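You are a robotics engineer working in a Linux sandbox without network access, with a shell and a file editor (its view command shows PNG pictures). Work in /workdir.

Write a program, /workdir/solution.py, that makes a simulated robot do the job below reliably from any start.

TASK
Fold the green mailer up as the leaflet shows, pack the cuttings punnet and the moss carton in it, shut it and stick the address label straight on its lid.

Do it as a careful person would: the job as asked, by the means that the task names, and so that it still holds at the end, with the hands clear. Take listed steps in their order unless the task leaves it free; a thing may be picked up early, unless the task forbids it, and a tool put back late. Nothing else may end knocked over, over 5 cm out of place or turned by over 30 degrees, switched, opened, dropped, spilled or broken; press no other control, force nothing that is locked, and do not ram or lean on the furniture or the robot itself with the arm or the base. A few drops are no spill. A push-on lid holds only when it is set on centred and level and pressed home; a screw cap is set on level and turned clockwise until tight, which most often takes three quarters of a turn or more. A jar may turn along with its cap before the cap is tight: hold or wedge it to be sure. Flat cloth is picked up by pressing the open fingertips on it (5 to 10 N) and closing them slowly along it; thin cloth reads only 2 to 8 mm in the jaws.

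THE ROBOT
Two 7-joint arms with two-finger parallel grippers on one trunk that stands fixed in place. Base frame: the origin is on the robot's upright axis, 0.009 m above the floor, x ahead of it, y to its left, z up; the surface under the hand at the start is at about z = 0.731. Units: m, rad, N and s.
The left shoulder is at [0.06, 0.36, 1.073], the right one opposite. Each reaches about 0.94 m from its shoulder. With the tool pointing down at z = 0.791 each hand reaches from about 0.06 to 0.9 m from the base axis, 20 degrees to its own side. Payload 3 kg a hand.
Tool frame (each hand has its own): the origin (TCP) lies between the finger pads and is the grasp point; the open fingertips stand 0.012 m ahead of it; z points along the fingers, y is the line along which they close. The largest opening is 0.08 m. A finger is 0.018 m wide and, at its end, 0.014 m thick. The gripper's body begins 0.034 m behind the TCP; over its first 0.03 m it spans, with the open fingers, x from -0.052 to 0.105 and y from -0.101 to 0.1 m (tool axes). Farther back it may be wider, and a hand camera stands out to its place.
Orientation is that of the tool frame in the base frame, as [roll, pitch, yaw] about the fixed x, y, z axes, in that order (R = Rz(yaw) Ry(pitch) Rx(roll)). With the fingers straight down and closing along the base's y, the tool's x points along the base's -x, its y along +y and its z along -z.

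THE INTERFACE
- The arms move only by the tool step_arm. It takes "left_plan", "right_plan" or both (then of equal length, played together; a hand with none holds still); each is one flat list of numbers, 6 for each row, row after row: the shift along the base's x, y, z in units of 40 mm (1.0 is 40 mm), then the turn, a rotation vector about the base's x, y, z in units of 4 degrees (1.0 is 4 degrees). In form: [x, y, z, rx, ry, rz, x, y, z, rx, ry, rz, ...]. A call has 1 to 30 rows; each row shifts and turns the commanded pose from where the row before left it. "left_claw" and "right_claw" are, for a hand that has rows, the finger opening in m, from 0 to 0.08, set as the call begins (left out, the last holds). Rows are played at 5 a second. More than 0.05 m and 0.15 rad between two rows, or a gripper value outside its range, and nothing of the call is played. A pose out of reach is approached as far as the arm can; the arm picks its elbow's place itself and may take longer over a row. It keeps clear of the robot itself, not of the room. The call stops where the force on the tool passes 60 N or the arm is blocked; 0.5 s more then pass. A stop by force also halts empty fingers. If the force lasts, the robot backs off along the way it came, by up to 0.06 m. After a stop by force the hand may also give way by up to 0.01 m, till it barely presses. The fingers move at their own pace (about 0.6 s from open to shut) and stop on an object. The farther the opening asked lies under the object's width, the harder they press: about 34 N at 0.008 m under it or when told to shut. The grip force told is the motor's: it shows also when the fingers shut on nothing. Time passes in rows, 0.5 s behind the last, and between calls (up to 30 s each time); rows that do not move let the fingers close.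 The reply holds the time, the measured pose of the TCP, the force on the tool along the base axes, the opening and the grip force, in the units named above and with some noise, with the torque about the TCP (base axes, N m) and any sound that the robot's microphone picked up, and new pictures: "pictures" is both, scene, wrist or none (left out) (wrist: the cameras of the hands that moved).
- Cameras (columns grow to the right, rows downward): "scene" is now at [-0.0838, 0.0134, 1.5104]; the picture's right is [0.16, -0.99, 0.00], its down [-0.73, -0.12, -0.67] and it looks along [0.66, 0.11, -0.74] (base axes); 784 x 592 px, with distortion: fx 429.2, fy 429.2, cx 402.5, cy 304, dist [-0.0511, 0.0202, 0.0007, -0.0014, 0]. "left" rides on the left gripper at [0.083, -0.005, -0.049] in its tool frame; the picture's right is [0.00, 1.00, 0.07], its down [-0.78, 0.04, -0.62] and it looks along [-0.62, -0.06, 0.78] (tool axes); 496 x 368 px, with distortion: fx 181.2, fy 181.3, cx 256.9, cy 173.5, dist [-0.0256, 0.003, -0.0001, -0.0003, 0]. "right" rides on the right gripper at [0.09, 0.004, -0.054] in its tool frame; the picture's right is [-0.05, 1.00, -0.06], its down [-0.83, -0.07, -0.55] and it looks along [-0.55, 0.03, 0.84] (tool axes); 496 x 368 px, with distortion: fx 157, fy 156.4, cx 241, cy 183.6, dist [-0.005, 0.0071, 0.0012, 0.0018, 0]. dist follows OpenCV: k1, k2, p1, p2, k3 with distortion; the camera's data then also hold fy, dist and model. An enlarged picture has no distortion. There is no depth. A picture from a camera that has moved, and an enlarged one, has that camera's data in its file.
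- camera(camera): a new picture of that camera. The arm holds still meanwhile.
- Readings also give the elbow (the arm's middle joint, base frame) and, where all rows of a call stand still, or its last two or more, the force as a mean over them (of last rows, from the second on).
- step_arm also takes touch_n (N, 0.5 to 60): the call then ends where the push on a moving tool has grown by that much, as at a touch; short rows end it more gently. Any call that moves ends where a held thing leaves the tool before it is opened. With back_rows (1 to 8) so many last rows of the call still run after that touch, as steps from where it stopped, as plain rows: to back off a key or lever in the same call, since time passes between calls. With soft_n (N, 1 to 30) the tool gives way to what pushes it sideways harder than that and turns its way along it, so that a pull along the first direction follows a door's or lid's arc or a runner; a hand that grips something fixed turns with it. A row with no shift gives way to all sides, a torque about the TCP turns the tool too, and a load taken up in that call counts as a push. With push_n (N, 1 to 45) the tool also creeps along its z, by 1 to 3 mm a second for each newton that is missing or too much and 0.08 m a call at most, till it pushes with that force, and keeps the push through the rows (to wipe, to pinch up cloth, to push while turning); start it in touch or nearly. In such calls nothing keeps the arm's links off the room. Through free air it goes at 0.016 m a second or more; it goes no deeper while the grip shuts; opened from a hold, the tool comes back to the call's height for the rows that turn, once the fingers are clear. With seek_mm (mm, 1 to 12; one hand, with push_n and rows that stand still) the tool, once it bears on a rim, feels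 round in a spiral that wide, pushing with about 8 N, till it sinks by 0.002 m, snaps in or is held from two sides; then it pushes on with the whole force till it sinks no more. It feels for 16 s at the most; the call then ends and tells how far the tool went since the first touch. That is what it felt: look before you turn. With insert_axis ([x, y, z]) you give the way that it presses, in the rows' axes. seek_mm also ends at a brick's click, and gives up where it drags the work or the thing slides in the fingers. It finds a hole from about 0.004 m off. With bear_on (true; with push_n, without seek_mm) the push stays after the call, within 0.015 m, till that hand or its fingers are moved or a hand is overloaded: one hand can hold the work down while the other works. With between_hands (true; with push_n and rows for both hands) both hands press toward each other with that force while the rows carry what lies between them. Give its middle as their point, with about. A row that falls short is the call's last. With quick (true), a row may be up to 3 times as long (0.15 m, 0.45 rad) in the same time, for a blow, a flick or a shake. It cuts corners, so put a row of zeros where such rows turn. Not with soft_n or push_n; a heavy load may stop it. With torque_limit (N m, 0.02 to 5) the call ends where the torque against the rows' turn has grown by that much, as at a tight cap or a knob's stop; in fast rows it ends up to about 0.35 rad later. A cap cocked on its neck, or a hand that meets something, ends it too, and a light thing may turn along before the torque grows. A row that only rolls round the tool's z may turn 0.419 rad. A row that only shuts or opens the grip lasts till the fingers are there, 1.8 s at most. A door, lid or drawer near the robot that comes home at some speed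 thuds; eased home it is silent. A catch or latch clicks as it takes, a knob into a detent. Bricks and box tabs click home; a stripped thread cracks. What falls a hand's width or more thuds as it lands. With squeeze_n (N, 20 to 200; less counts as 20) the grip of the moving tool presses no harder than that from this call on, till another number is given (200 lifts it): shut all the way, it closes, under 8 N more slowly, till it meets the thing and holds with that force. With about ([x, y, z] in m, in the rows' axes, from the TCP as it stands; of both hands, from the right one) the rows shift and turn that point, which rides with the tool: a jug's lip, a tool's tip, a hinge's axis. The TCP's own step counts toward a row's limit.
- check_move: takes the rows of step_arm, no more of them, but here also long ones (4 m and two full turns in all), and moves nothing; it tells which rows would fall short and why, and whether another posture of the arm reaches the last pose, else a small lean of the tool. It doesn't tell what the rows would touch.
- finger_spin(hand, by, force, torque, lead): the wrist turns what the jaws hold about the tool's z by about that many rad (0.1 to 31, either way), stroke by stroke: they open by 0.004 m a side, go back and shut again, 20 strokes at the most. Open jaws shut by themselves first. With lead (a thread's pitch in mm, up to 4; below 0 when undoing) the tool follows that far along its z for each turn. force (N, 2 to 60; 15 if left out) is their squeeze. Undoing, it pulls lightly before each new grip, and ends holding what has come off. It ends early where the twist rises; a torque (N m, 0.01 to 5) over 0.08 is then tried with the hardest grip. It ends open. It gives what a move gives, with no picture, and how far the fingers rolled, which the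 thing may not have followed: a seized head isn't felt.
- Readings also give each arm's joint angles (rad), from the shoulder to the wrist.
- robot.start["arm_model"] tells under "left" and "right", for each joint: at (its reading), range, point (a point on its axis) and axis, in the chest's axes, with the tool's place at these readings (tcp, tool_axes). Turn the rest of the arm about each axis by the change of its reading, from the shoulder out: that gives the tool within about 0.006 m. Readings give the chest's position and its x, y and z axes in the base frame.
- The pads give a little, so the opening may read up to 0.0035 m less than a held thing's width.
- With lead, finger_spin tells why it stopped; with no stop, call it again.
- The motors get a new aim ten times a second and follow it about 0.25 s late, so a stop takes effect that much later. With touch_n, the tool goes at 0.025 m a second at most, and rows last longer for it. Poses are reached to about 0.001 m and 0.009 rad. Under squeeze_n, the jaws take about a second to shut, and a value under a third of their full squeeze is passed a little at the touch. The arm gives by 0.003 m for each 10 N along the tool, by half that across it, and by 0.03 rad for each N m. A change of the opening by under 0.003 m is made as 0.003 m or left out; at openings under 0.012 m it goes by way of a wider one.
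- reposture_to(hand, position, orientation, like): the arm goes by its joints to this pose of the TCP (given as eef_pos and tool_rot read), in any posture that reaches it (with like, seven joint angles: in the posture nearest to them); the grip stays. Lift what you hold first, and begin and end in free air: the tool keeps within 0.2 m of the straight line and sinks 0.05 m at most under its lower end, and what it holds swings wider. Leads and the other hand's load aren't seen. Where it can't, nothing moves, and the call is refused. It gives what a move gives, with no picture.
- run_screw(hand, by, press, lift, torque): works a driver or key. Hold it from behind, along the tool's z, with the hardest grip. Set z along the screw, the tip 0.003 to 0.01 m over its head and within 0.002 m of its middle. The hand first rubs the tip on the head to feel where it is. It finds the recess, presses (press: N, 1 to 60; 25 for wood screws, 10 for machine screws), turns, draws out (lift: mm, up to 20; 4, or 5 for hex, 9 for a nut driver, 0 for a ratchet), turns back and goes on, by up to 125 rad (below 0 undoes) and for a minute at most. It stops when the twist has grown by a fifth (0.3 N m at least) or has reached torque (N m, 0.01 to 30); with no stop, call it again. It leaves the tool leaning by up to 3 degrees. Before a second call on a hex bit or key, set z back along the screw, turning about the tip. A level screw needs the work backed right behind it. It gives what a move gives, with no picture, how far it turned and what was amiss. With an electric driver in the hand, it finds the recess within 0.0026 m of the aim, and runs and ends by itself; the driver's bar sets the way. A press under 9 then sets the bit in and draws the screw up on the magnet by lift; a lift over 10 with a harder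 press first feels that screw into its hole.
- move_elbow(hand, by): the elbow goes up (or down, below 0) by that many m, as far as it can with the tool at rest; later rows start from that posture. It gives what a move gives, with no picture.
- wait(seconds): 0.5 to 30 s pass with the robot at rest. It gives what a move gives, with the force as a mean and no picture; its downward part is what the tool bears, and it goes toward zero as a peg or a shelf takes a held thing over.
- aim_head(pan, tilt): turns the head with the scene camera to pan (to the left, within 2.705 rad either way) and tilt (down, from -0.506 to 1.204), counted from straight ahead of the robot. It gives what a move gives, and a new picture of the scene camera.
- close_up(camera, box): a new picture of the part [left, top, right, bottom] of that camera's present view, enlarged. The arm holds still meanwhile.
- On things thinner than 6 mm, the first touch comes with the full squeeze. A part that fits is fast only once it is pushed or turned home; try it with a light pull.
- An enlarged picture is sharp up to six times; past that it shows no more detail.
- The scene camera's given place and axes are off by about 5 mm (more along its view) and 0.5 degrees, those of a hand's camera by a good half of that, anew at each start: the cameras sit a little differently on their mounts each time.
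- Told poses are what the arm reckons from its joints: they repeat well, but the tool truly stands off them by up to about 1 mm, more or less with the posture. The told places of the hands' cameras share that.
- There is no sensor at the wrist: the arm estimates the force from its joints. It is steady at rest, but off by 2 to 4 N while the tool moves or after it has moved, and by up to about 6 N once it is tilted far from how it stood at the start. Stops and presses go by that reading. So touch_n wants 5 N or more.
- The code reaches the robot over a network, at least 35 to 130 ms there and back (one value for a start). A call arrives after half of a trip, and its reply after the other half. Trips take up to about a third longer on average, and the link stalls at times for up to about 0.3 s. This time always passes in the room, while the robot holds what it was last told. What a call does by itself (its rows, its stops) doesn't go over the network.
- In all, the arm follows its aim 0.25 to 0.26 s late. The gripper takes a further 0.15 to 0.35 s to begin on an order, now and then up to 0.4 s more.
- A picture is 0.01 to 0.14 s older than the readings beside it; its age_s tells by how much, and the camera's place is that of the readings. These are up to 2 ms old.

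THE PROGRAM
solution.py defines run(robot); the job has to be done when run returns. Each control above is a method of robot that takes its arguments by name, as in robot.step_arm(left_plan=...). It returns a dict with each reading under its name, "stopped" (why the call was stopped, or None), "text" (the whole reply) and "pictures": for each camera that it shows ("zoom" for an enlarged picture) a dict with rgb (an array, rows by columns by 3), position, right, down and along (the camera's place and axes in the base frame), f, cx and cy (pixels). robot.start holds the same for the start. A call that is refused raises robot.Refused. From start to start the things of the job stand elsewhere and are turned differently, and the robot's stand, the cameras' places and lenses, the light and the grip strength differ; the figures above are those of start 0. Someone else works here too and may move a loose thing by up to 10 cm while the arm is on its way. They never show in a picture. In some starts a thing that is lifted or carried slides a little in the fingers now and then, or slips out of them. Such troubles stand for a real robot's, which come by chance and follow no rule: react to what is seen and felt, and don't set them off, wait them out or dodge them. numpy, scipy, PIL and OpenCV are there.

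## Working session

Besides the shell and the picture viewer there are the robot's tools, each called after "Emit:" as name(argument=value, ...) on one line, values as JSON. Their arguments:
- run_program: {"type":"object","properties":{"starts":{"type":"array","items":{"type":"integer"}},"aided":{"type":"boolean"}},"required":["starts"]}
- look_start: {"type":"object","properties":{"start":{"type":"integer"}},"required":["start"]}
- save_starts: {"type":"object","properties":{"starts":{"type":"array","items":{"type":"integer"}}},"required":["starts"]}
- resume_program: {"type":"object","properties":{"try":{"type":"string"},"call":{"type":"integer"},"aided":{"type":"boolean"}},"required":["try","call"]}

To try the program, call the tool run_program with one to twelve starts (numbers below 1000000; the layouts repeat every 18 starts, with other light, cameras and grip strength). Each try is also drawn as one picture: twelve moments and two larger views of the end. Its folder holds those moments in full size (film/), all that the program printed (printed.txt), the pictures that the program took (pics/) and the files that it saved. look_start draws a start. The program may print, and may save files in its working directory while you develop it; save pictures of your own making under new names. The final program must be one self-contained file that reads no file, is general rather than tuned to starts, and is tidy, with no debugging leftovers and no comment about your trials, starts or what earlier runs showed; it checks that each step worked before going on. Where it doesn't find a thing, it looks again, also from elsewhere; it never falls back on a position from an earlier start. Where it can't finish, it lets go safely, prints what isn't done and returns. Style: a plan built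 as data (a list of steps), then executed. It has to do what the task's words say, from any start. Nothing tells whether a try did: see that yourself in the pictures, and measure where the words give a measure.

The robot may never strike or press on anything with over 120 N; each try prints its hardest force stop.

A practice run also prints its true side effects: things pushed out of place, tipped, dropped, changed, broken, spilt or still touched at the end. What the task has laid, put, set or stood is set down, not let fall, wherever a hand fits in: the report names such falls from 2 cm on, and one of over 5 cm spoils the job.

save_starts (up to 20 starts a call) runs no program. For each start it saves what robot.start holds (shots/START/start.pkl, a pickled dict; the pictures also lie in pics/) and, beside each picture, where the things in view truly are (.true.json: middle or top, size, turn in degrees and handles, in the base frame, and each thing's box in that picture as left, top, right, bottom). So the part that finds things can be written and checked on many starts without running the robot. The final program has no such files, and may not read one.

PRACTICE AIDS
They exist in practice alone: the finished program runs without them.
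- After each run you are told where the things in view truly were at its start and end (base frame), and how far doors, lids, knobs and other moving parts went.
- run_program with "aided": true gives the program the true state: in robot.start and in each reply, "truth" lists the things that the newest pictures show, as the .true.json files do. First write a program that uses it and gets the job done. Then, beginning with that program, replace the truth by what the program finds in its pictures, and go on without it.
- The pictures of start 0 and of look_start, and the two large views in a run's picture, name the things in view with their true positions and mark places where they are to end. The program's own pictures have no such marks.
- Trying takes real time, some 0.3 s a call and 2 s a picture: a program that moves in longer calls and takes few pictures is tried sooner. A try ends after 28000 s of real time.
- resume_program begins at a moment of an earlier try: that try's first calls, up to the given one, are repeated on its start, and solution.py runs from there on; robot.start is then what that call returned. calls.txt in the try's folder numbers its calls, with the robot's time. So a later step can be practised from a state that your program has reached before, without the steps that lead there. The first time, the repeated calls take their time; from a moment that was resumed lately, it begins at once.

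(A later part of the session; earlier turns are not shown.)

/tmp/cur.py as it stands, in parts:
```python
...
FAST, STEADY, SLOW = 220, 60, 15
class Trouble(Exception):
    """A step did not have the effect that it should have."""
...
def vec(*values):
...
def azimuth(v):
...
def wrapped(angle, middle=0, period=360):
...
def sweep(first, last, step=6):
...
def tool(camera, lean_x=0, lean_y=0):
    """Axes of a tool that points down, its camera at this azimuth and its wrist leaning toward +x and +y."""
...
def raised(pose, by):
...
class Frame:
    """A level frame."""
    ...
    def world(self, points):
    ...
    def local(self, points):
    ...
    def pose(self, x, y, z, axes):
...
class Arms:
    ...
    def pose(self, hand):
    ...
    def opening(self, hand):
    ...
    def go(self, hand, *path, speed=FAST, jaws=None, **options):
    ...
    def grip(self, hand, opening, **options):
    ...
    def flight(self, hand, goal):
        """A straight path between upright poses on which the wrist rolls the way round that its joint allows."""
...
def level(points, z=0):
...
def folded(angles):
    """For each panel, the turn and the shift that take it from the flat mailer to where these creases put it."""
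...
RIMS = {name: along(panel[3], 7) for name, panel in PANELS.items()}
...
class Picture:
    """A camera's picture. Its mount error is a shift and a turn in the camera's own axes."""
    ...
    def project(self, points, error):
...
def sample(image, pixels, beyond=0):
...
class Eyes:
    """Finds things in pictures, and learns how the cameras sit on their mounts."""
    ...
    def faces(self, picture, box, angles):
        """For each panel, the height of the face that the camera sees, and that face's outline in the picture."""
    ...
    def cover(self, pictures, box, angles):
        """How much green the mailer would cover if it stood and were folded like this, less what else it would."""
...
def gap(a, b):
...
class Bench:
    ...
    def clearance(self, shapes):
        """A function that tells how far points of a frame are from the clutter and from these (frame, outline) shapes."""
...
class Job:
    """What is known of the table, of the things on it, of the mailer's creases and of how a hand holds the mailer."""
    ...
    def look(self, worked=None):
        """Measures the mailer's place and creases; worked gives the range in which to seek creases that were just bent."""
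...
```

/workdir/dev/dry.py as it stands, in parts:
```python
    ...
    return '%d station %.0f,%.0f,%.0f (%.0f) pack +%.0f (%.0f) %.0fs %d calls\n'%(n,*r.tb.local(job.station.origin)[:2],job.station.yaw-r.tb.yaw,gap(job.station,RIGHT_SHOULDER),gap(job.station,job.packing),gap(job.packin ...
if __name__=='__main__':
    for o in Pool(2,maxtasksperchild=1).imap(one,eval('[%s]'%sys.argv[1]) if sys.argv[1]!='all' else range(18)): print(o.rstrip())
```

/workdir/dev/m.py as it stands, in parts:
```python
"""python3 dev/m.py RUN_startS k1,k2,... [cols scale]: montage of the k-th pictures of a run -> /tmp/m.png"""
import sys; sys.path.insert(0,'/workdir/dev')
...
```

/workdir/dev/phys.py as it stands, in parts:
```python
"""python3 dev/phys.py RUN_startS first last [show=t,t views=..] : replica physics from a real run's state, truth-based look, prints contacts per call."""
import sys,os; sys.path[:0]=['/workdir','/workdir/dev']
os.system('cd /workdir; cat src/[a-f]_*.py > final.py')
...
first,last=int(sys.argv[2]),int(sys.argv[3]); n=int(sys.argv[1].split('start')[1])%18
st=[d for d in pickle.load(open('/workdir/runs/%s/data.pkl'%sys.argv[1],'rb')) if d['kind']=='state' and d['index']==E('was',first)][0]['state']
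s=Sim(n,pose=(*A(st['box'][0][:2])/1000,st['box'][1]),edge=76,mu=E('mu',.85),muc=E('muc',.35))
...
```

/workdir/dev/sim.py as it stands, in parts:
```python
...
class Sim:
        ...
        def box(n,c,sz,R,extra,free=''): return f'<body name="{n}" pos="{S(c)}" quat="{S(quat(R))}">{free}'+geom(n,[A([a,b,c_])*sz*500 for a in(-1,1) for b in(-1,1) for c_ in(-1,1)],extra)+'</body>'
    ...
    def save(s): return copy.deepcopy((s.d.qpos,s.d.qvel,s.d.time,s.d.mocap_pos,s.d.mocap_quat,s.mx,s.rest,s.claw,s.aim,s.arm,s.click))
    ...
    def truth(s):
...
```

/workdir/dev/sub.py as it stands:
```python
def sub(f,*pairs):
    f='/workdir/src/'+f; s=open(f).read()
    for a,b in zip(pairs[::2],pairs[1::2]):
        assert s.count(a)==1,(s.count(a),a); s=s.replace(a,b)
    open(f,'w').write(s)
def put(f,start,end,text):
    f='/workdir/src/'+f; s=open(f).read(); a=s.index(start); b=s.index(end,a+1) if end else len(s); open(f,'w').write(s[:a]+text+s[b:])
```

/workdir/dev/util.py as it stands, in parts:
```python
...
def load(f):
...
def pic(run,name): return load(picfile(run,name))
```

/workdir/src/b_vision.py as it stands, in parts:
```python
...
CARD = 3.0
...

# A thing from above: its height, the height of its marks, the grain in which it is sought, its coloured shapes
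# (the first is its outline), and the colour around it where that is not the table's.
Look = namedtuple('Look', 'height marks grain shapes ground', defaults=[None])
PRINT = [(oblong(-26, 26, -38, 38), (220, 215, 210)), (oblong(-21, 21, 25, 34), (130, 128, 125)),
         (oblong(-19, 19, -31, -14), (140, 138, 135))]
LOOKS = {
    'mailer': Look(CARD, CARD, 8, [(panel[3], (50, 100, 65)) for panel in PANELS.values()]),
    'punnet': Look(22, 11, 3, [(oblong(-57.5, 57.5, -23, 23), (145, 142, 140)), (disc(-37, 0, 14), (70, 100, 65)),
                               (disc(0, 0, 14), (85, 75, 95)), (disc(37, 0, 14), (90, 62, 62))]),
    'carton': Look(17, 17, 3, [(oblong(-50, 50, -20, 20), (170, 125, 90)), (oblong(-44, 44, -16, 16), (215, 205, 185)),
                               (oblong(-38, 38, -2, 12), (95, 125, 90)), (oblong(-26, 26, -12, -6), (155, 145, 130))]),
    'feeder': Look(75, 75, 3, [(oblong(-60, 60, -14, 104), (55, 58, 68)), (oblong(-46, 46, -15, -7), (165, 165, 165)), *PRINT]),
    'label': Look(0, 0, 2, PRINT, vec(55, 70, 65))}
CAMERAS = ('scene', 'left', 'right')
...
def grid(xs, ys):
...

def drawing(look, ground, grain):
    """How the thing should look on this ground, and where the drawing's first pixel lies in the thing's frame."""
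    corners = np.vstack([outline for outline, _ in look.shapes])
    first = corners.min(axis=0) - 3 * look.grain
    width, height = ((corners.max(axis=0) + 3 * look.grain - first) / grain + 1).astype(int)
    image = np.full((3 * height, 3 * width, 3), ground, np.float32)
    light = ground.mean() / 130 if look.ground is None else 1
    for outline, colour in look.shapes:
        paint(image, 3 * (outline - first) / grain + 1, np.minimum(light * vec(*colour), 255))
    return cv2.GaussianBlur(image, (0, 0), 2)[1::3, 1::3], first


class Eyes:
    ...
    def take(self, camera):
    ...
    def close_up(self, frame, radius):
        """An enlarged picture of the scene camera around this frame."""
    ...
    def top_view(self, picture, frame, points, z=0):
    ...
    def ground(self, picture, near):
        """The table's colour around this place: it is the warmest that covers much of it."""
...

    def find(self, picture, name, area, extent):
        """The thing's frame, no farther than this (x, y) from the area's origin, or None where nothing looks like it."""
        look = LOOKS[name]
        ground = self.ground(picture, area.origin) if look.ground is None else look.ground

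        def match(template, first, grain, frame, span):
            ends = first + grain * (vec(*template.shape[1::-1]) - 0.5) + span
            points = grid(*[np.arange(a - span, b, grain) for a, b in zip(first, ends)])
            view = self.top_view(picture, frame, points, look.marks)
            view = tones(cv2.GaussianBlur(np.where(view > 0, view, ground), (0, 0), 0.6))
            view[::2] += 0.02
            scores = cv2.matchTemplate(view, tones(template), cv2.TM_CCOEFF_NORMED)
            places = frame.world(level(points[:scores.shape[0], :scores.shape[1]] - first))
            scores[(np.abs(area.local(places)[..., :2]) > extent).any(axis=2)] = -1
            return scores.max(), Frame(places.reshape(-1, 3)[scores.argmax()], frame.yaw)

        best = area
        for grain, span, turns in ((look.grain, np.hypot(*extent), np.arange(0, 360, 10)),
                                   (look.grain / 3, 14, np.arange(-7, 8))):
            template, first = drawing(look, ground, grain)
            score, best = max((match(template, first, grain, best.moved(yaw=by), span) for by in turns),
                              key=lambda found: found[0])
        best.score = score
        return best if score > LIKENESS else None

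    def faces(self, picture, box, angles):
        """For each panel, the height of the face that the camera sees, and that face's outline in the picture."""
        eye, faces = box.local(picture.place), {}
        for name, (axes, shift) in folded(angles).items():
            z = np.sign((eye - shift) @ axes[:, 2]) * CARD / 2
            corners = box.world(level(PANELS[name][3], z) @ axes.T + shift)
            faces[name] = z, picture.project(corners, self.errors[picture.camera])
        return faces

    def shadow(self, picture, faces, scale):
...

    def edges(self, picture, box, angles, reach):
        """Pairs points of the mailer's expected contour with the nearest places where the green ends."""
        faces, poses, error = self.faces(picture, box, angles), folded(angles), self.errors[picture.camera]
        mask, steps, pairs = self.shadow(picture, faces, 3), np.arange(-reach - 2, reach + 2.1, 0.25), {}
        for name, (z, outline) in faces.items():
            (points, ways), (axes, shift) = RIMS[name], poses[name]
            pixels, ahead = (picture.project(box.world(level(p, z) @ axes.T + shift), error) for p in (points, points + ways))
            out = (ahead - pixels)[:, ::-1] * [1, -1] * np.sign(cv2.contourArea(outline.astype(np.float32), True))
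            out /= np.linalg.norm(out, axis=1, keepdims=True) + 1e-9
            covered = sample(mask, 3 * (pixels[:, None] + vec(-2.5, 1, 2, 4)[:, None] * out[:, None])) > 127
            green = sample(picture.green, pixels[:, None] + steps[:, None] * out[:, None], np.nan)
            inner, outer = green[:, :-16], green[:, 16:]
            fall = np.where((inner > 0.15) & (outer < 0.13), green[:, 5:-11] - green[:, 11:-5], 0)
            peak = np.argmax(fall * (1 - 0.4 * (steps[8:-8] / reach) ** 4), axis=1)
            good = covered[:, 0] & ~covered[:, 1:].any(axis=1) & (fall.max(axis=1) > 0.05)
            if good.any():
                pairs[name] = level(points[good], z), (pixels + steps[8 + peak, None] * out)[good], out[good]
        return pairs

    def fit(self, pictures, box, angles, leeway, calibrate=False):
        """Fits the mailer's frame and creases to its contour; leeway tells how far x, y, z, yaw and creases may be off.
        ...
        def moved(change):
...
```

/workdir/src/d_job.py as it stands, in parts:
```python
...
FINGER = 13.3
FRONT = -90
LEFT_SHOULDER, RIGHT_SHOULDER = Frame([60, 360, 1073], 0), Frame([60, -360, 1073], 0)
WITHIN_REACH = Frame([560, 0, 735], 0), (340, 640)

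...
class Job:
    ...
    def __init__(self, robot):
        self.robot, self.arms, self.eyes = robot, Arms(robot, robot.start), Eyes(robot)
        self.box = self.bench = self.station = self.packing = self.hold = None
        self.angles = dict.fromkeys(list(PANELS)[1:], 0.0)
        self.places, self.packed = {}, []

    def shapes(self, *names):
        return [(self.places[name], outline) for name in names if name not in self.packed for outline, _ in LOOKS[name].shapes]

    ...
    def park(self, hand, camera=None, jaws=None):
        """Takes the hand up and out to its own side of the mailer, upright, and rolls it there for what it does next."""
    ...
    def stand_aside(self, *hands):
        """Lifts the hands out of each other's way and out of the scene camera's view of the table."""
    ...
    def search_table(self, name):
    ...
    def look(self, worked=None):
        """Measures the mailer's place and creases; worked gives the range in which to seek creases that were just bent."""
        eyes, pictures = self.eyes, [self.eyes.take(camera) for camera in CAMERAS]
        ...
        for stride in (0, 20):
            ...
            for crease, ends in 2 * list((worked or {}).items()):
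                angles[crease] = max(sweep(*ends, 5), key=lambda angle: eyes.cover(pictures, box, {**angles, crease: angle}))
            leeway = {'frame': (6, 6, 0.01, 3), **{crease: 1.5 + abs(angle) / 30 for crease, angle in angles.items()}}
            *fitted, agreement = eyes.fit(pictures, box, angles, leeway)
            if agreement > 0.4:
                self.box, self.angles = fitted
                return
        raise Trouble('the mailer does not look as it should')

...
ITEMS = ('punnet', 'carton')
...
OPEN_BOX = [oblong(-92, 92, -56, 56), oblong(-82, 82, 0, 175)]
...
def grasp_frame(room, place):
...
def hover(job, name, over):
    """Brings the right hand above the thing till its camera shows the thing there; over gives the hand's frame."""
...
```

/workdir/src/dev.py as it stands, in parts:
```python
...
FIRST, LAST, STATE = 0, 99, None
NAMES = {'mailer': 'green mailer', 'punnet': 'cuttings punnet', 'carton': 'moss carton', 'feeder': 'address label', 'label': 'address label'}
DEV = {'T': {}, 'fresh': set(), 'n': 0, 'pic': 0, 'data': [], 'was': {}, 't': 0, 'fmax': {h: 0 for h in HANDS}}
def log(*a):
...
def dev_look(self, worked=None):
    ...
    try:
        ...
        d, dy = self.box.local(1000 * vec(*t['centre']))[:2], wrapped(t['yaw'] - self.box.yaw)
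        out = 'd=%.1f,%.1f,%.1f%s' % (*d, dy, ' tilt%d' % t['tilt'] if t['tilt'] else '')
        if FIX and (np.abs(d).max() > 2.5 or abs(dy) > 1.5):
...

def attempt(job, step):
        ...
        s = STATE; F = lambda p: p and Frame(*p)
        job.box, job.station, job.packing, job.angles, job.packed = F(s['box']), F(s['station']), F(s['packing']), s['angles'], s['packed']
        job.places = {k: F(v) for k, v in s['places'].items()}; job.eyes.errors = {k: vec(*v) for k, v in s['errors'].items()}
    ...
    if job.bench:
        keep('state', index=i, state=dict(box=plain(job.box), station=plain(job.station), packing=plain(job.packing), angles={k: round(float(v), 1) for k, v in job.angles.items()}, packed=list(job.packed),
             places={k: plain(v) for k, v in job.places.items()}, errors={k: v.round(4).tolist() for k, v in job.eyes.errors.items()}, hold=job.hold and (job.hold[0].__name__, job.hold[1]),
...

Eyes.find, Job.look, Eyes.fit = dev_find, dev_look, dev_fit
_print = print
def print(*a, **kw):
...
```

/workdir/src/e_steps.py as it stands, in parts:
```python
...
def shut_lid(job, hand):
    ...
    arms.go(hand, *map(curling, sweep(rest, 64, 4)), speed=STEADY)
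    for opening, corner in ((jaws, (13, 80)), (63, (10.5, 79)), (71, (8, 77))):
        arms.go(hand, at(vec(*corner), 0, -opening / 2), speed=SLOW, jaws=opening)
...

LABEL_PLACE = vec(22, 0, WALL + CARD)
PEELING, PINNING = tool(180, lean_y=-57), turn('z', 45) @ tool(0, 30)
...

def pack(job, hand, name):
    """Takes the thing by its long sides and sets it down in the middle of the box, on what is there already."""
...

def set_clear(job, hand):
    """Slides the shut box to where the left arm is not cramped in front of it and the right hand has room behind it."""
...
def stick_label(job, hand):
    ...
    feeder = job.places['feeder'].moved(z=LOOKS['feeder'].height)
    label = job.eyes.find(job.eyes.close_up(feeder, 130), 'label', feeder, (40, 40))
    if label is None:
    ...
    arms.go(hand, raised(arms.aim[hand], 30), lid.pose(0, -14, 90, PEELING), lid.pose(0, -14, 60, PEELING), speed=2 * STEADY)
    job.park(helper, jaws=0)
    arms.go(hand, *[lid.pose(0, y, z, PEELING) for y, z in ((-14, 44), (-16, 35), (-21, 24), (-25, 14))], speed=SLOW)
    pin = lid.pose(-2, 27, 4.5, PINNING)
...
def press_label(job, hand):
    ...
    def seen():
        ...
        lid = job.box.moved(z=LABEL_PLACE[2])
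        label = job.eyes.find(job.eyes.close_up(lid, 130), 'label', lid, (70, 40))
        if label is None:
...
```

```bash
cd /workdir; cat > dev/relook.py <<'E'
"""python3 dev/relook.py 'runglob' [step substring] [draw]: replays Job.look offline with final.py and compares with the truth."""
from util import *
import os, importlib.util
os.system('cd /workdir; cat src/a_motion.py src/b_vision.py src/c_bench.py src/d_job.py src/e_steps.py src/f_plan.py > /tmp/cur.py')
sp=importlib.util.spec_from_file_location('cur','/tmp/cur.py'); S=importlib.util.module_from_spec(sp); sp.loader.exec_module(S)
def short(k): return ''.join(w[0] for w in k.split())
def looks(pattern, step=''):
    for f in sorted(glob.glob('/workdir/runs/%s/data.pkl'%pattern)):
        for d in pickle.load(open(f,'rb')):
            if d['kind']=='look' and step in d['step']: yield f.split('/')[-2],d
def mkjob(run,d):
    job=S.Job.__new__(S.Job); job.eyes=S.Eyes(None); job.eyes.errors=dict(d['errors']); job.box=S.Frame(*d['box']); job.angles=dict(d['angles'])
    job.pics={c:S.Picture(c,pic(run,f)) for c,f in zip(S.CAMERAS,d['files'])}; job.eyes.take=lambda c: job.pics[c]; return job
def true_state(job,d):
    T=d['T']; t=T['green mailer']
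    return S.Frame([*1000*np.array(t['centre'][:2]),job.box.origin[2]],t['yaw']),{k:(T[k]['now'] if k in T else v) for k,v in job.angles.items()}
def report(job,d,keys=(),tol=6):
    b,a=true_state(job,d); o='d=%.1f,%.1f,%.1f%s'%(*job.box.local(b.origin)[:2],S.wrapped(b.yaw-job.box.yaw),'' if 'green mailer' in d['fresh'] else '?')
    return o+''.join(' %s=%.0f%s(%.0f)'%(short(k),a[k],'' if k in d['fresh'] else '?',job.angles[k]) for k in a if k in keys or (abs(a[k]-job.angles[k])>tol and k in d['fresh']))
def draw(job,box=None,angles=None,size=(496,368)):
    out=[]
    for c,p in job.pics.items():
        im=np.clip(p.rgb*1.8,0,255).astype(np.uint8); k=3; im=cv2.resize(im,None,fx=k,fy=k,interpolation=cv2.INTER_CUBIC); F=job.eyes.faces(p,box or job.box,angles or job.angles)
        for z,o in F.values(): cv2.polylines(im,[np.round((o+.5)*k).astype(np.int32)],True,(255,0,255),1)
        pts=np.vstack([o for _,o in F.values()])*k; lo=np.clip(pts.min(0)-60,0,None).astype(int); hi=(pts.max(0)+60).astype(int)
        out.append(cv2.resize(im[lo[1]:hi[1],lo[0]:hi[0]],size,interpolation=cv2.INTER_AREA))
    return np.hstack(out)
if __name__=='__main__':
    rows=[]
    for run,d in looks(sys.argv[1],sys.argv[2] if len(sys.argv)>2 else ''):
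        job=mkjob(run,d)
        try: job.look(d['worked']); f=''
        except S.Trouble: f='FAILED'
        print(run,d['files'][0][:3],d['step'][:22],report(job,d,d['worked'] or ()),f); rows.append(draw(job))
    if len(sys.argv)>3: Image.fromarray(np.vstack(rows[:4])).save('/tmp/m.png')
E
cd dev; time python3 relook.py 042_start3 ears draw
```

```text
042_start3 056 fold the right ears in d=-0.7,-1.3,-0.0 
042_start3 095 fold the right ears in d=-0.9,-0.3,0.5 rfe=88(52) rbe=93(75) 
042_start3 098 fold the left ears in d=0.5,-0.5,0.4 
042_start3 101 fold the left ears in d=1.0,-0.6,0.4 lfe=92(78) lbe=89(92) 
real	0m4.873s
user	0m6.652s
sys	0m0.191s
```

View /tmp/m.png

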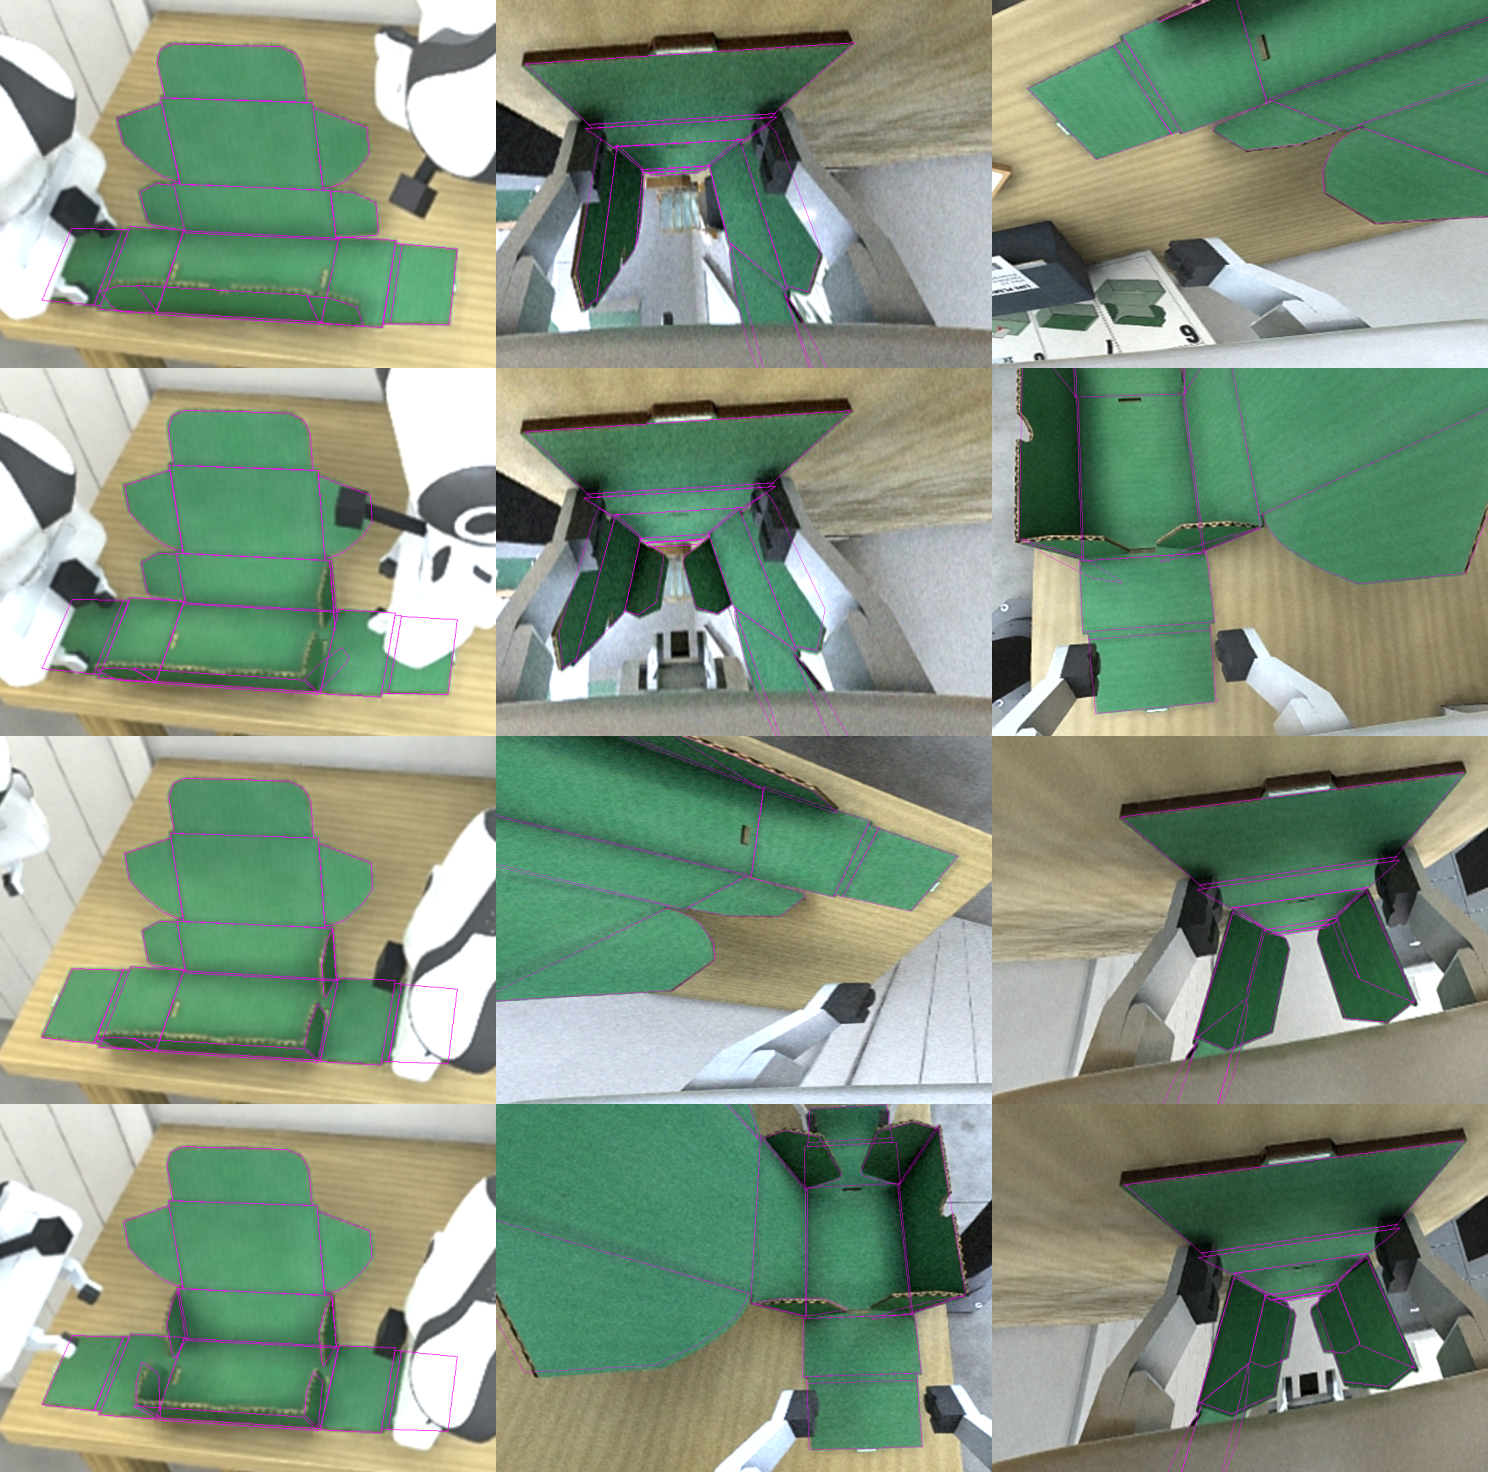

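```bash
cd /workdir/dev; cat > /tmp/t.py <<'E'
import sys; sys.path.insert(0,'/workdir/dev')
from relook import *
def cut(self,pictures,box,angles,name):
    (points,ways),(axes,shift),total=S.RIMS[name],S.folded(angles)[name],0
    for picture in pictures:
        pixels,ahead=(picture.project(box.world(S.level(p)@axes.T+shift),self.errors[picture.camera]) for p in (points,points+ways))
        out=(ahead-pixels)[:,::-1]*[1,-1]; out/=np.linalg.norm(out,axis=1,keepdims=True)+1e-9
        g=S.sample(picture.green,pixels[:,None]+S.vec(-4,0,4)[:,None]*out[:,None])
        total+=np.clip(np.minimum(np.minimum(g[:,0],g[:,2]),0.25)-g[:,1],0,0.2).sum()
    return total
for run,d in looks('0[34]*','ears'):
    if not d['worked']: continue
    job=mkjob(run,d); job.look(d['worked']); P=list(job.pics.values()); b,a=true_state(job,d); o=''
    for k in d['worked']:
        A=np.arange(-15,115,3); c=np.array([cut(job.eyes,P,job.box,{**job.angles,k:x},k) for x in A]); v=np.array([job.eyes.cover(P,job.box,{**job.angles,k:x}) for x in A]); v-=v.max()
        i=c.argmax(); far=np.abs(A-A[i])>15; j=np.abs(A-a[k]).argmin()
        o+=' | %s=%.0f cut %d (%.2f vs %.2f) cover %d (at true %.0f, min %.0f) both %d'%(short(k),a[k],A[i],c[i],c[far].max(),A[v.argmax()],v[j],v.min(),A[(v+60*c).argmax()])
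    print(run,o)
E
python3 /tmp/t.py
```

```text
038_start1  | rfe=93 cut 93 (3.43 vs 1.40) cover 72 (at true -1, min -169) both 93 | rbe=86 cut 84 (3.50 vs 1.14) cover 93 (at true -0, min -212) both 84
038_start1  | lfe=93 cut 93 (3.35 vs 0.68) cover 102 (at true -1, min -120) both 93 | lbe=89 cut 90 (3.29 vs 0.43) cover 96 (at true -1, min -128) both 90
038_start2  | rfe=12 cut 9 (1.05 vs 0.46) cover 39 (at true -0, min -75) both 9 | rbe=55 cut 51 (1.51 vs 0.51) cover 63 (at true -3, min -217) both 51
038_start3  | rfe=94 cut 93 (3.11 vs 1.05) cover 81 (at true -1, min -230) both 93 | rbe=84 cut 84 (3.72 vs 0.95) cover 81 (at true -0, min -250) both 84
038_start3  | lfe=91 cut 90 (2.43 vs 0.61) cover 78 (at true -2, min -120) both 90 | lbe=90 cut 90 (2.36 vs 0.27) cover 93 (at true -1, min -117) both 90
038_start4  | rfe=16 cut 18 (1.79 vs 0.69) cover 21 (at true -14, min -117) both 18 | rbe=59 cut 48 (1.55 vs 0.75) cover 48 (at true -21, min -208) both 48Traceback (most recent call last):
  File "/tmp/t.py", line 13, in <module>
    job=mkjob(run,d); job.look(d['worked']); P=list(job.pics.values()); b,a=true_state(job,d); o=''
                      ~~~~~~~~^^^^^^^^^^^^^
  File "/tmp/cur.py", line 681, in look
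    raise Trouble('the mailer does not look as it should')
cur.Trouble: the mailer does not look as it should
```

```bash
cd /workdir/dev; python3 - <<'E'
from sub import *
sub('b_vision.py','''    def edges(self, picture, box, angles, reach):
        """Pairs points of the mailer's expected contour with the nearest places where the green ends."""
        faces, poses, error = self.faces(picture, box, angles), folded(angles), self.errors[picture.camera]
        mask, steps, pairs = self.shadow(picture, faces, 3), np.arange(-reach - 2, reach + 2.1, 0.25), {}
        for name, (z, outline) in faces.items():
            (points, ways), (axes, shift) = RIMS[name], poses[name]
            pixels, ahead = (picture.project(box.world(level(p, z) @ axes.T + shift), error) for p in (points, points + ways))
            out = (ahead - pixels)[:, ::-1] * [1, -1] * np.sign(cv2.contourArea(outline.astype(np.float32), True))
            out /= np.linalg.norm(out, axis=1, keepdims=True) + 1e-9
''','''    def border(self, picture, box, pose, name, z):
        """Where the points along a panel's outline lie in the picture, and the direction across the outline at each."""
        (points, ways), (axes, shift), error = RIMS[name], pose, self.errors[picture.camera]
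        pixels, ahead = (picture.project(box.world(level(p, z) @ axes.T + shift), error) for p in (points, points + ways))
        across = (ahead - pixels)[:, ::-1] * [1, -1]
        return pixels, across / (np.linalg.norm(across, axis=1, keepdims=True) + 1e-9)

    def cut(self, pictures, box, angles, name):
        """How plainly this panel's brown cut edge would show against green on both sides of it."""
        borders = [self.border(picture, box, folded(angles)[name], name, 0) for picture in pictures]
        green = np.vstack([sample(picture.green, pixels[:, None] + vec(-4, 4, 0)[:, None] * across[:, None])
                           for picture, (pixels, across) in zip(pictures, borders)])
        return 60 * np.clip(green[:, :2].min(axis=1, initial=0.25) - green[:, 2], 0, 0.2).sum()

    def edges(self, picture, box, angles, reach):
        """Pairs points of the mailer's expected contour with the nearest places where the green ends."""
        faces, poses = self.faces(picture, box, angles), folded(angles)
        mask, steps, pairs = self.shadow(picture, faces, 3), np.arange(-reach - 2, reach + 2.1, 0.25), {}
        for name, (z, outline) in faces.items():
            pixels, out = self.border(picture, box, poses[name], name, z)
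            out *= np.sign(cv2.contourArea(outline.astype(np.float32), True))
''','pairs[name] = level(points[good], z)','pairs[name] = level(RIMS[name][0][good], z)')
sub('d_job.py','''                angles[crease] = max(sweep(*ends, 5), key=lambda angle: eyes.cover(pictures, box, {**angles, crease: angle}))
''','''                angles = max(({**angles, crease: angle} for angle in sweep(*ends, 3)),
                             key=lambda bends: eyes.cover(pictures, box, bends) + eyes.cut(pictures, box, bends, crease))
''','''            *fitted, agreement = eyes.fit(pictures, box, angles, leeway)
            if agreement > 0.4:
                self.box, self.angles = fitted
                return
''','''            frame, fitted, agreement = eyes.fit(pictures, box, angles, leeway)
            if agreement > 0.4:
                self.box, self.angles = frame, {**angles, **{crease: fitted[crease] for crease in LONG_CREASES}}
                return
''','''FRONT = -90
''','''FRONT = -90
LONG_CREASES = ('front wall', 'back wall', 'lid', 'tuck flap')
''')
sub('e_steps.py','((jaws, (13, 80)), (63, (10.5, 79)), (71, (8, 77)))','((jaws, (12, 78)), (63, (10.5, 77)), (71, (8.5, 75)))')
E
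ls /workdir/runs | tail -22 | tr '\n' ' '; for r in 038 042 043; do python3 relook.py "${r}_*" > /tmp/$r.txt & done; wait; cat /tmp/038.txt /tmp/042.txt /tmp/043.txt | grep "(\|FAIL" | cut -c1-150 | sed 's/_start/ /'
```

```text
034_start19 034_start37 034_start55 035_start37 036_start37 037_start0 037_start1 037_start5 038_start1 038_start2 038_start3 038_start4 039_start2 040_start1 041_start1 042_start1 042_start2 042_start3 042_start4 043_start1 044_start1 045_start1 038 1 024 crease the front and b d=0.5,-0.8,-0.3 fw=0(-1) bw=0(-0) 
038 1 027 crease the front and b d=-0.1,-1.6,0.1 fw=30(30) bw=0(1) 
038 1 030 crease the front and b d=0.1,-2.0,0.3 fw=30(29) bw=0(1) 
038 1 033 crease the front and b d=0.2,-0.2,0.4 fw=39(39) bw=23(24) 
038 1 036 raise the back wall d=0.2,-0.2,0.4 bw=23(24) 
038 1 039 raise the back wall d=0.7,-1.1,0.3 bw=86(85) rbe=-6(1) 
038 1 042 raise the front wall d=1.0,-0.9,-0.4 fw=39(39) 
038 1 045 raise the front wall d=1.5,-0.9,-0.4 fw=83(83) 
038 1 051 fold the right ears in d=-2.5,-0.3,-0.4 rfe=93(92) rbe=86(83) 
038 1 057 fold the left ears in d=2.6,-0.7,-0.1 lfe=93(89) lbe=89(86) 
038 1 063 roll the right wall in d=1.2,-0.9,-0.1 fw=90(88) 
042 1 024 crease the front and b d=0.9,-1.0,0.1 fw=0(-1) bw=0(-0) 
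042 1 027 crease the front and b d=-0.4,-1.9,-0.5 fw=30(29) bw=0(1) 
042 1 030 crease the front and b d=0.6,-1.4,-0.4 fw=30(30) bw=0(0) 
042 1 033 crease the front and b d=0.8,-1.2,-0.2 fw=39(40) bw=21(21) 
042 1 036 raise the back wall d=0.8,-1.3,-0.2 bw=21(21) 
042 1 039 raise the back wall d=0.8,-1.2,0.3 bw=85(84) rbe=-5(1) 
042 1 042 raise the front wall d=0.5,-1.2,-0.2 fw=38(39) 
042 1 045 raise the front wall d=1.2,-0.4,0.0 fw=83(83) 
042 1 091 fold the right ears in d=-1.1,-1.3,0.2 rfe=88(83) rbe=90(86) 
042 1 097 fold the left ears in d=2.0,-0.1,0.4 lfe=94(92) lbe=89(86) 
042 1 103 roll the right wall in d=0.6,-0.3,-0.6 fw=90(88) 
043 1 022 roll the right wall in d=0.5,-1.1,0.3 fw=90(88) 
043 1 065 roll the left wall in d=0.8,-0.6,0.4 rbe=89(96) 
043 1 068 roll the left wall in d=0.7,-0.9,0.7 fw=90(90) 
043 1 074 fold the left wing d=1.1,-1.1,0.8 llw=98(91) 
043 1 080 fold the right wing d=1.9,-2.4,-0.4 lwt=95(87) 
043 1 083 fold the right wing d=1.3,-1.0,-0.2 lwt=95(86) rlw=97(100) 
043 1 086 fold the tuck flap d=1.0,-0.8,-0.7 lwt=95(87) 
043 1 089 fold the tuck flap d=2.1,-1.4,0.9 lwt=95(87) rwt=90(98) 
043 1 092 fold the tuck flap d=3.2,-2.4,-0.6 l=-53(-52) tf=68(65) lwt=95(88) liw=84(90) rwt=90(99) 
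043 1 096 pack the punnet d=1.7,-1.3,-0.2 l=-53(-52) lwt=95(88) rwt=90(97) 
043 1 100 pack the carton d=1.8,-1.1,-0.1 l=-53(-52) lwt=95(88) 
043 1 103 shut the lid d=1.3,-0.7,0.4 l=-53(-52) tf=67?(68) lwt=95(88) 
043 1 106 shut the lid d=1.4,-0.5,0.4 lwt=95(87) 
043 1 109 shut the lid d=2.3,-0.2,-0.5 l=52(51) lwt=95(86) rwt=90(96) Traceback (most recent call last):
  File "/workdir/dev/relook.py", line 34, in <module>
    print(run,d['files'][0][:3],d['step'][:22],report(job,d,d['worked'] or ()),f); rows.append(draw(job))
                                                                                               ~~~~^^^^^
  File "/workdir/dev/relook.py", line 26, in draw
    out.append(cv2.resize(im[lo[1]:hi[1],lo[0]:hi[0]],size,interpolation=cv2.INTER_AREA))
               ~~~~~~~~~~^^^^^^^^^^^^^^^^^^^^^^^^^^^^^^^^^^^^^^^^^^^^^^^^^^^^^^^^^^^^^^^
cv2.error: OpenCV(4.12.0) /io/opencv/modules/imgproc/src/resize.cpp:4208: error: (-215:Assertion failed) !ssize.empty() in function 'resize'

Traceback (most recent call last):
  File "/workdir/dev/relook.py", line 34, in <module>
    print(run,d['files'][0][:3],d['step'][:22],report(job,d,d['worked'] or ()),f); rows.append(draw(job))
                                                                                               ~~~~^^^^^
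  File "/workdir/dev/relook.py", line 26, in draw
    out.append(cv2.resize(im[lo[1]:hi[1],lo[0]:hi[0]],size,interpolation=cv2.INTER_AREA))
               ~~~~~~~~~~^^^^^^^^^^^^^^^^^^^^^^^^^^^^^^^^^^^^^^^^^^^^^^^^^^^^^^^^^^^^^^^
cv2.error: OpenCV(4.12.0) /io/opencv/modules/imgproc/src/resize.cpp:4208: error: (-215:Assertion failed) !ssize.empty() in function 'resize'
```

```bash
cd /workdir/dev; python3 - <<'E'
from sub import *
s=open('relook.py').read().replace("rows.append(draw(job))","len(sys.argv)>3 and rows.append(draw(job))").replace("im[lo[1]:hi[1],lo[0]:hi[0]],size","im[lo[1]:hi[1],lo[0]:hi[0]] if im[lo[1]:hi[1],lo[0]:hi[0]].size else im,size"); open('relook.py','w').write(s)
sub('b_vision.py','''# A thing from above: its height, the height of its marks, the grain in which it is sought, its coloured shapes
# (the first is its outline), and the colour around it where that is not the table's.
Look = namedtuple('Look', 'height marks grain shapes ground', defaults=[None])
''','''# A thing from above: its height, the height of its marks, the grain in which it is sought, and its coloured shapes,
# of which the first is its outline.
Look = namedtuple('Look', 'height marks grain shapes')
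DARK_GREEN = vec(55, 70, 65)
''',"Look(0, 0, 2, PRINT, vec(55, 70, 65))","Look(0, 0, 2, PRINT)",
"def drawing(look, ground, grain):","def drawing(look, ground, light, grain):",
"    light = ground.mean() / 130 if look.ground is None else 1\n","",
"def find(self, picture, name, area, extent):","def find(self, picture, name, area, extent, on_table=True):",
'''        ground = self.ground(picture, area.origin) if look.ground is None else look.ground
''','''        ground = self.ground(picture, area.origin) if on_table else DARK_GREEN
        light = ground.mean() / 130 if on_table else 1
''',"drawing(look, ground, grain)","drawing(look, ground, light, grain)",
'''    def faces(self, picture, box, angles):''','''    def rode_along(self, before, after, frame, points):
        """Whether what lay at these points has moved with the camera between two pictures rather than stayed."""
        first = before.project(frame.world(level(points)), self.errors[before.camera])
        views = sample(before.rgb, first), sample(after.rgb, first), self.top_view(after, frame, points)
        _, riding, staying = np.corrcoef([(view - view.mean(axis=(0, 1))).ravel() for view in views])[0]
        return riding > max(staying, 0.5)

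    def faces(self, picture, box, angles):''')
put('e_steps.py','def pack(job, hand, name):','def set_clear(','''def set_down(job, hand, goal):
    """Carries what the hand holds to this pose and leaves it there; if it clings to a finger, a new grip frees it."""
    arms, eyes, width = job.arms, job.eyes, job.arms.opening(hand)
    arms.go(hand, raised(arms.aim[hand], max(0, 108 - job.box.local(arms.aim[hand][0])[2])), speed=STEADY, carrying=True)
    arms.go(hand, *arms.flight(hand, raised(goal, 130)), raised(goal, 70), speed=2 * STEADY, carrying=True)
    arms.go(hand, raised(goal, 10), speed=STEADY / 2, carrying=True)
    arms.go(hand, goal, speed=SLOW, carrying=True)
    top = Frame(raised(goal, 6)[0], azimuth(goal[1][:, 0]))
    for _ in range(4):
        arms.grip(hand, width + 10)
        before = eyes.take(hand)
        arms.go(hand, raised(goal, 8), speed=SLOW)
        if not eyes.rode_along(before, eyes.take(hand), top, grid(np.arange(-10, 45), np.arange(-18, 19))):
            break
        arms.go(hand, goal, speed=SLOW)
        arms.grip(hand, 0)
    arms.go(hand, raised(goal, 70), speed=STEADY)


def fetch(job, hand, name, seat):
    """Takes the thing by its long sides and sets it down on this seat, or back on the table if the way is barred."""
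    arms, height = job.arms, LOOKS[name].height
    room = job.bench.clearance(job.shapes('feeder') + [(job.box, part) for part in OPEN_BOX])
    place = hover(job, name, lambda seen: grasp_frame(room, seen))
    frame = grasp_frame(room, place)
    grasp, middle = frame.pose(0, 0, height - 12, tool(0)), frame.local(place.origin)[0]
    arms.go(hand, raised(grasp, 45))
    if arms.go(hand, grasp, speed=STEADY / 2, touch_n=8):
        raise Trouble('the fingers came down on something')
    arms.grip(hand, 0, squeeze_n=20)
    if not 30 < arms.grip(hand, 0) < 52:
        arms.grip(hand, 76)
        raise Trouble('the %s is not between the fingers' % name)
    try:
        set_down(job, hand, seat.pose(-middle, 0, max(height - 12, DEEPEST - job.box.local(seat.origin)[2]), tool(0)))
    except Trouble:
        if arms.grip(hand, 0) > 30:
            set_down(job, hand, grasp)
        else:
            job.places[name] = Frame([*arms.aim[hand][0][:2], place.origin[2]], azimuth(arms.aim[hand][1][:, 0]))
        raise
    job.places[name] = seat


def pack(job, hand, name):
    """Lays the thing in the middle of the box, on what is there already, and nudges it if it has slid in the fingers."""
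    arms = job.arms
    seat = job.box.moved(0, 2, CARD + sum(LOOKS[below].height for below in ITEMS[:ITEMS.index(name)]))
    if gap(job.places[name], seat) > 60:
        fetch(job, hand, name, seat)
    for _ in range(3):
        arms.go(hand, *arms.flight(hand, job.box.pose(-10, 0, 150, tool(0))), jaws=76, squeeze_n=200)
        lying = job.eyes.find(job.eyes.take(hand), name, seat, (35, 30), on_table=False)
        if lying is None:
            job.stand_aside(hand)
            job.search_table(name)
            raise Trouble('the %s is not in the box' % name)
        off = seat.local(lying.origin)[0]
        if abs(off) < 7:
            break
        x, y, z = off / 2, seat.local(lying.origin)[1], LOOKS[name].height
        arms.go(hand, seat.pose(x, y, z + 8, tool(0)), speed=STEADY, jaws=10)
        arms.go(hand, *[seat.pose(*place, tool(0)) for place in ((x, y, z - 3), (-x, y, z - 3), (-x, y, z + 8))], speed=SLOW)
        arms.go(hand, raised(arms.aim[hand], 60), speed=STEADY)
    job.look({'lid': (-75, -30)})


''')
sub('e_steps.py','LABEL_PLACE = vec','DEEPEST = 22\nLABEL_PLACE = vec',
"'label', feeder, (40, 40))","'label', feeder, (40, 40), on_table=False)","'label', lid, (70, 40))","'label', lid, (70, 40), on_table=False)",
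'''    job.park(helper, jaws=0)
    arms.go(hand, *[lid''','''    left = job.eyes.find(job.eyes.close_up(feeder, 130), 'label', label, (4, 4), on_table=False)
    job.park(helper, jaws=0)
    arms.go(hand, *[lid''')
sub('d_job.py',"        self.places, self.packed = {}, []\n","        self.places = {}\n"," if name not in self.packed for"," for")
sub('dev.py',"job.angles, job.packed = F(s['box']), F(s['station']), F(s['packing']), s['angles'], s['packed']","job.angles = F(s['box']), F(s['station']), F(s['packing']), s['angles']"," packed=list(job.packed),","",
"Eyes.find, Job.look, Eyes.fit = dev_find","""def dev_rode(self, before, after, frame, points):
    first = before.project(frame.world(level(points)), self.errors[before.camera])
    views = sample(before.rgb, first), sample(after.rgb, first), self.top_view(after, frame, points)
    c = np.corrcoef([(view - view.mean(axis=(0, 1))).ravel() for view in views])[0]
    log('  rode', before.data['file'], c[1:].round(2), *[(DEV['job'].box.local(1000 * vec(*DEV['T'][k]['centre'])).round(), DEV['T'][k].get('tilt')) for k in ('cuttings punnet', 'moss carton') if k in DEV['fresh']])
    return _rode(self, before, after, frame, points)


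_rode, Eyes.rode_along = Eyes.rode_along, dev_rode
Eyes.find, Job.look, Eyes.fit = dev_find""")
E
cd ..; grep -n "packed" src/*.py dev/dry.py dev/phys.py | cut -c1-220; cat dev/phys.py
```

```text
src/f_plan.py:67:    print('The mailer is folded, packed, shut and labelled.')
"""python3 dev/phys.py RUN_startS first last [show=t,t views=..] : replica physics from a real run's state, truth-based look, prints contacts per call."""
import sys,os; sys.path[:0]=['/workdir','/workdir/dev']
os.system('cd /workdir; cat src/[a-f]_*.py > final.py')
from sim import *
import sim, final as F
from final import Frame, vec
o=dict(a.split('=',1) for a in sys.argv[4:]); E=lambda k,d:eval(o[k]) if k in o else d
first,last=int(sys.argv[2]),int(sys.argv[3]); n=int(sys.argv[1].split('start')[1])%18
st=[d for d in pickle.load(open('/workdir/runs/%s/data.pkl'%sys.argv[1],'rb')) if d['kind']=='state' and d['index']==E('was',first)][0]['state']
s=Sim(n,pose=(*A(st['box'][0][:2])/1000,st['box'][1]),edge=76,mu=E('mu',.85),muc=E('muc',.35))
for i,k in enumerate(s.hn):
    q=E('fold',{}).get(k,st['angles'][fullname(k)]); q=q if abs(q)>5 else 0; s.d.qpos[s.qa[i]]=np.radians(q); s.mx[i]=max(13,abs(q)/.59); s.rest[i]=q-.055*s.mx[i]*(q>80)
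    if k[1:]=='iw' and q>85: s.click.add(k[0])
s.wait(.3); job=F.Job(s); job.box=Frame([*st['box'][0][:2],s.z*1000],st['box'][1]); job.places={k:Frame(*v) for k,v in st['places'].items()}; job.packing=Frame(*st['packing']); was={}
def look(worked=None,**k):
    p,R=s.pose('base'); job.box=Frame([*p[:2]*1000,s.z*1000],F.azimuth(R[:,0])).moved(*E('err',(0,))); job.angles.update({fullname(k):q for k,q in zip(s.hn,np.degrees(s.d.qpos[s.qa]))})
job.look=look; step=s.step_arm
def logged(**kw):
    r=step(**kw); h='right' if 'right_plan' in kw else 'left'; out=''
    for k,q in zip(s.hn,np.degrees(s.d.qpos[s.qa])):
        if abs(q-was.get(k,0))>3: was[k]=q; out+=' %s=%.0f'%(k,q)
    b=job.box.local(s.pose('base')[0]*1000)[:2].round()
    if s.verbose: print('%.0f'%s.d.time,h[0],','.join('%.0f'%x for x in job.box.local(F.Arms(None,r).pose(h)[0])),out,b if np.abs(b).max()>1 else '','|',*['%s:%.0f'%kv for kv in s.con.items() if kv[1]>.3 and (kv[0][0]==h[0].upper() or kv[0][:2] not in('Lf','Rf'))],r['stopped'] or '')
    s.con={}; return r
s.step_arm=logged; s.verbose=0; job.park('left'); job.park('right'); look()
try:
    for i in range(first,last+1):
        p=F.PLAN[i]; s.verbose=E('hv',0); job.take_hold(*p.hold); s.verbose=1; print(p.name); p.action(job,*p.arguments)
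except F.Trouble as e: print('TROUBLE',e)
if 'show' in o: s.show(E('show',0),E('views',((20,25),)),c=E('c',(0,0,70)),span=E('span',420))
```

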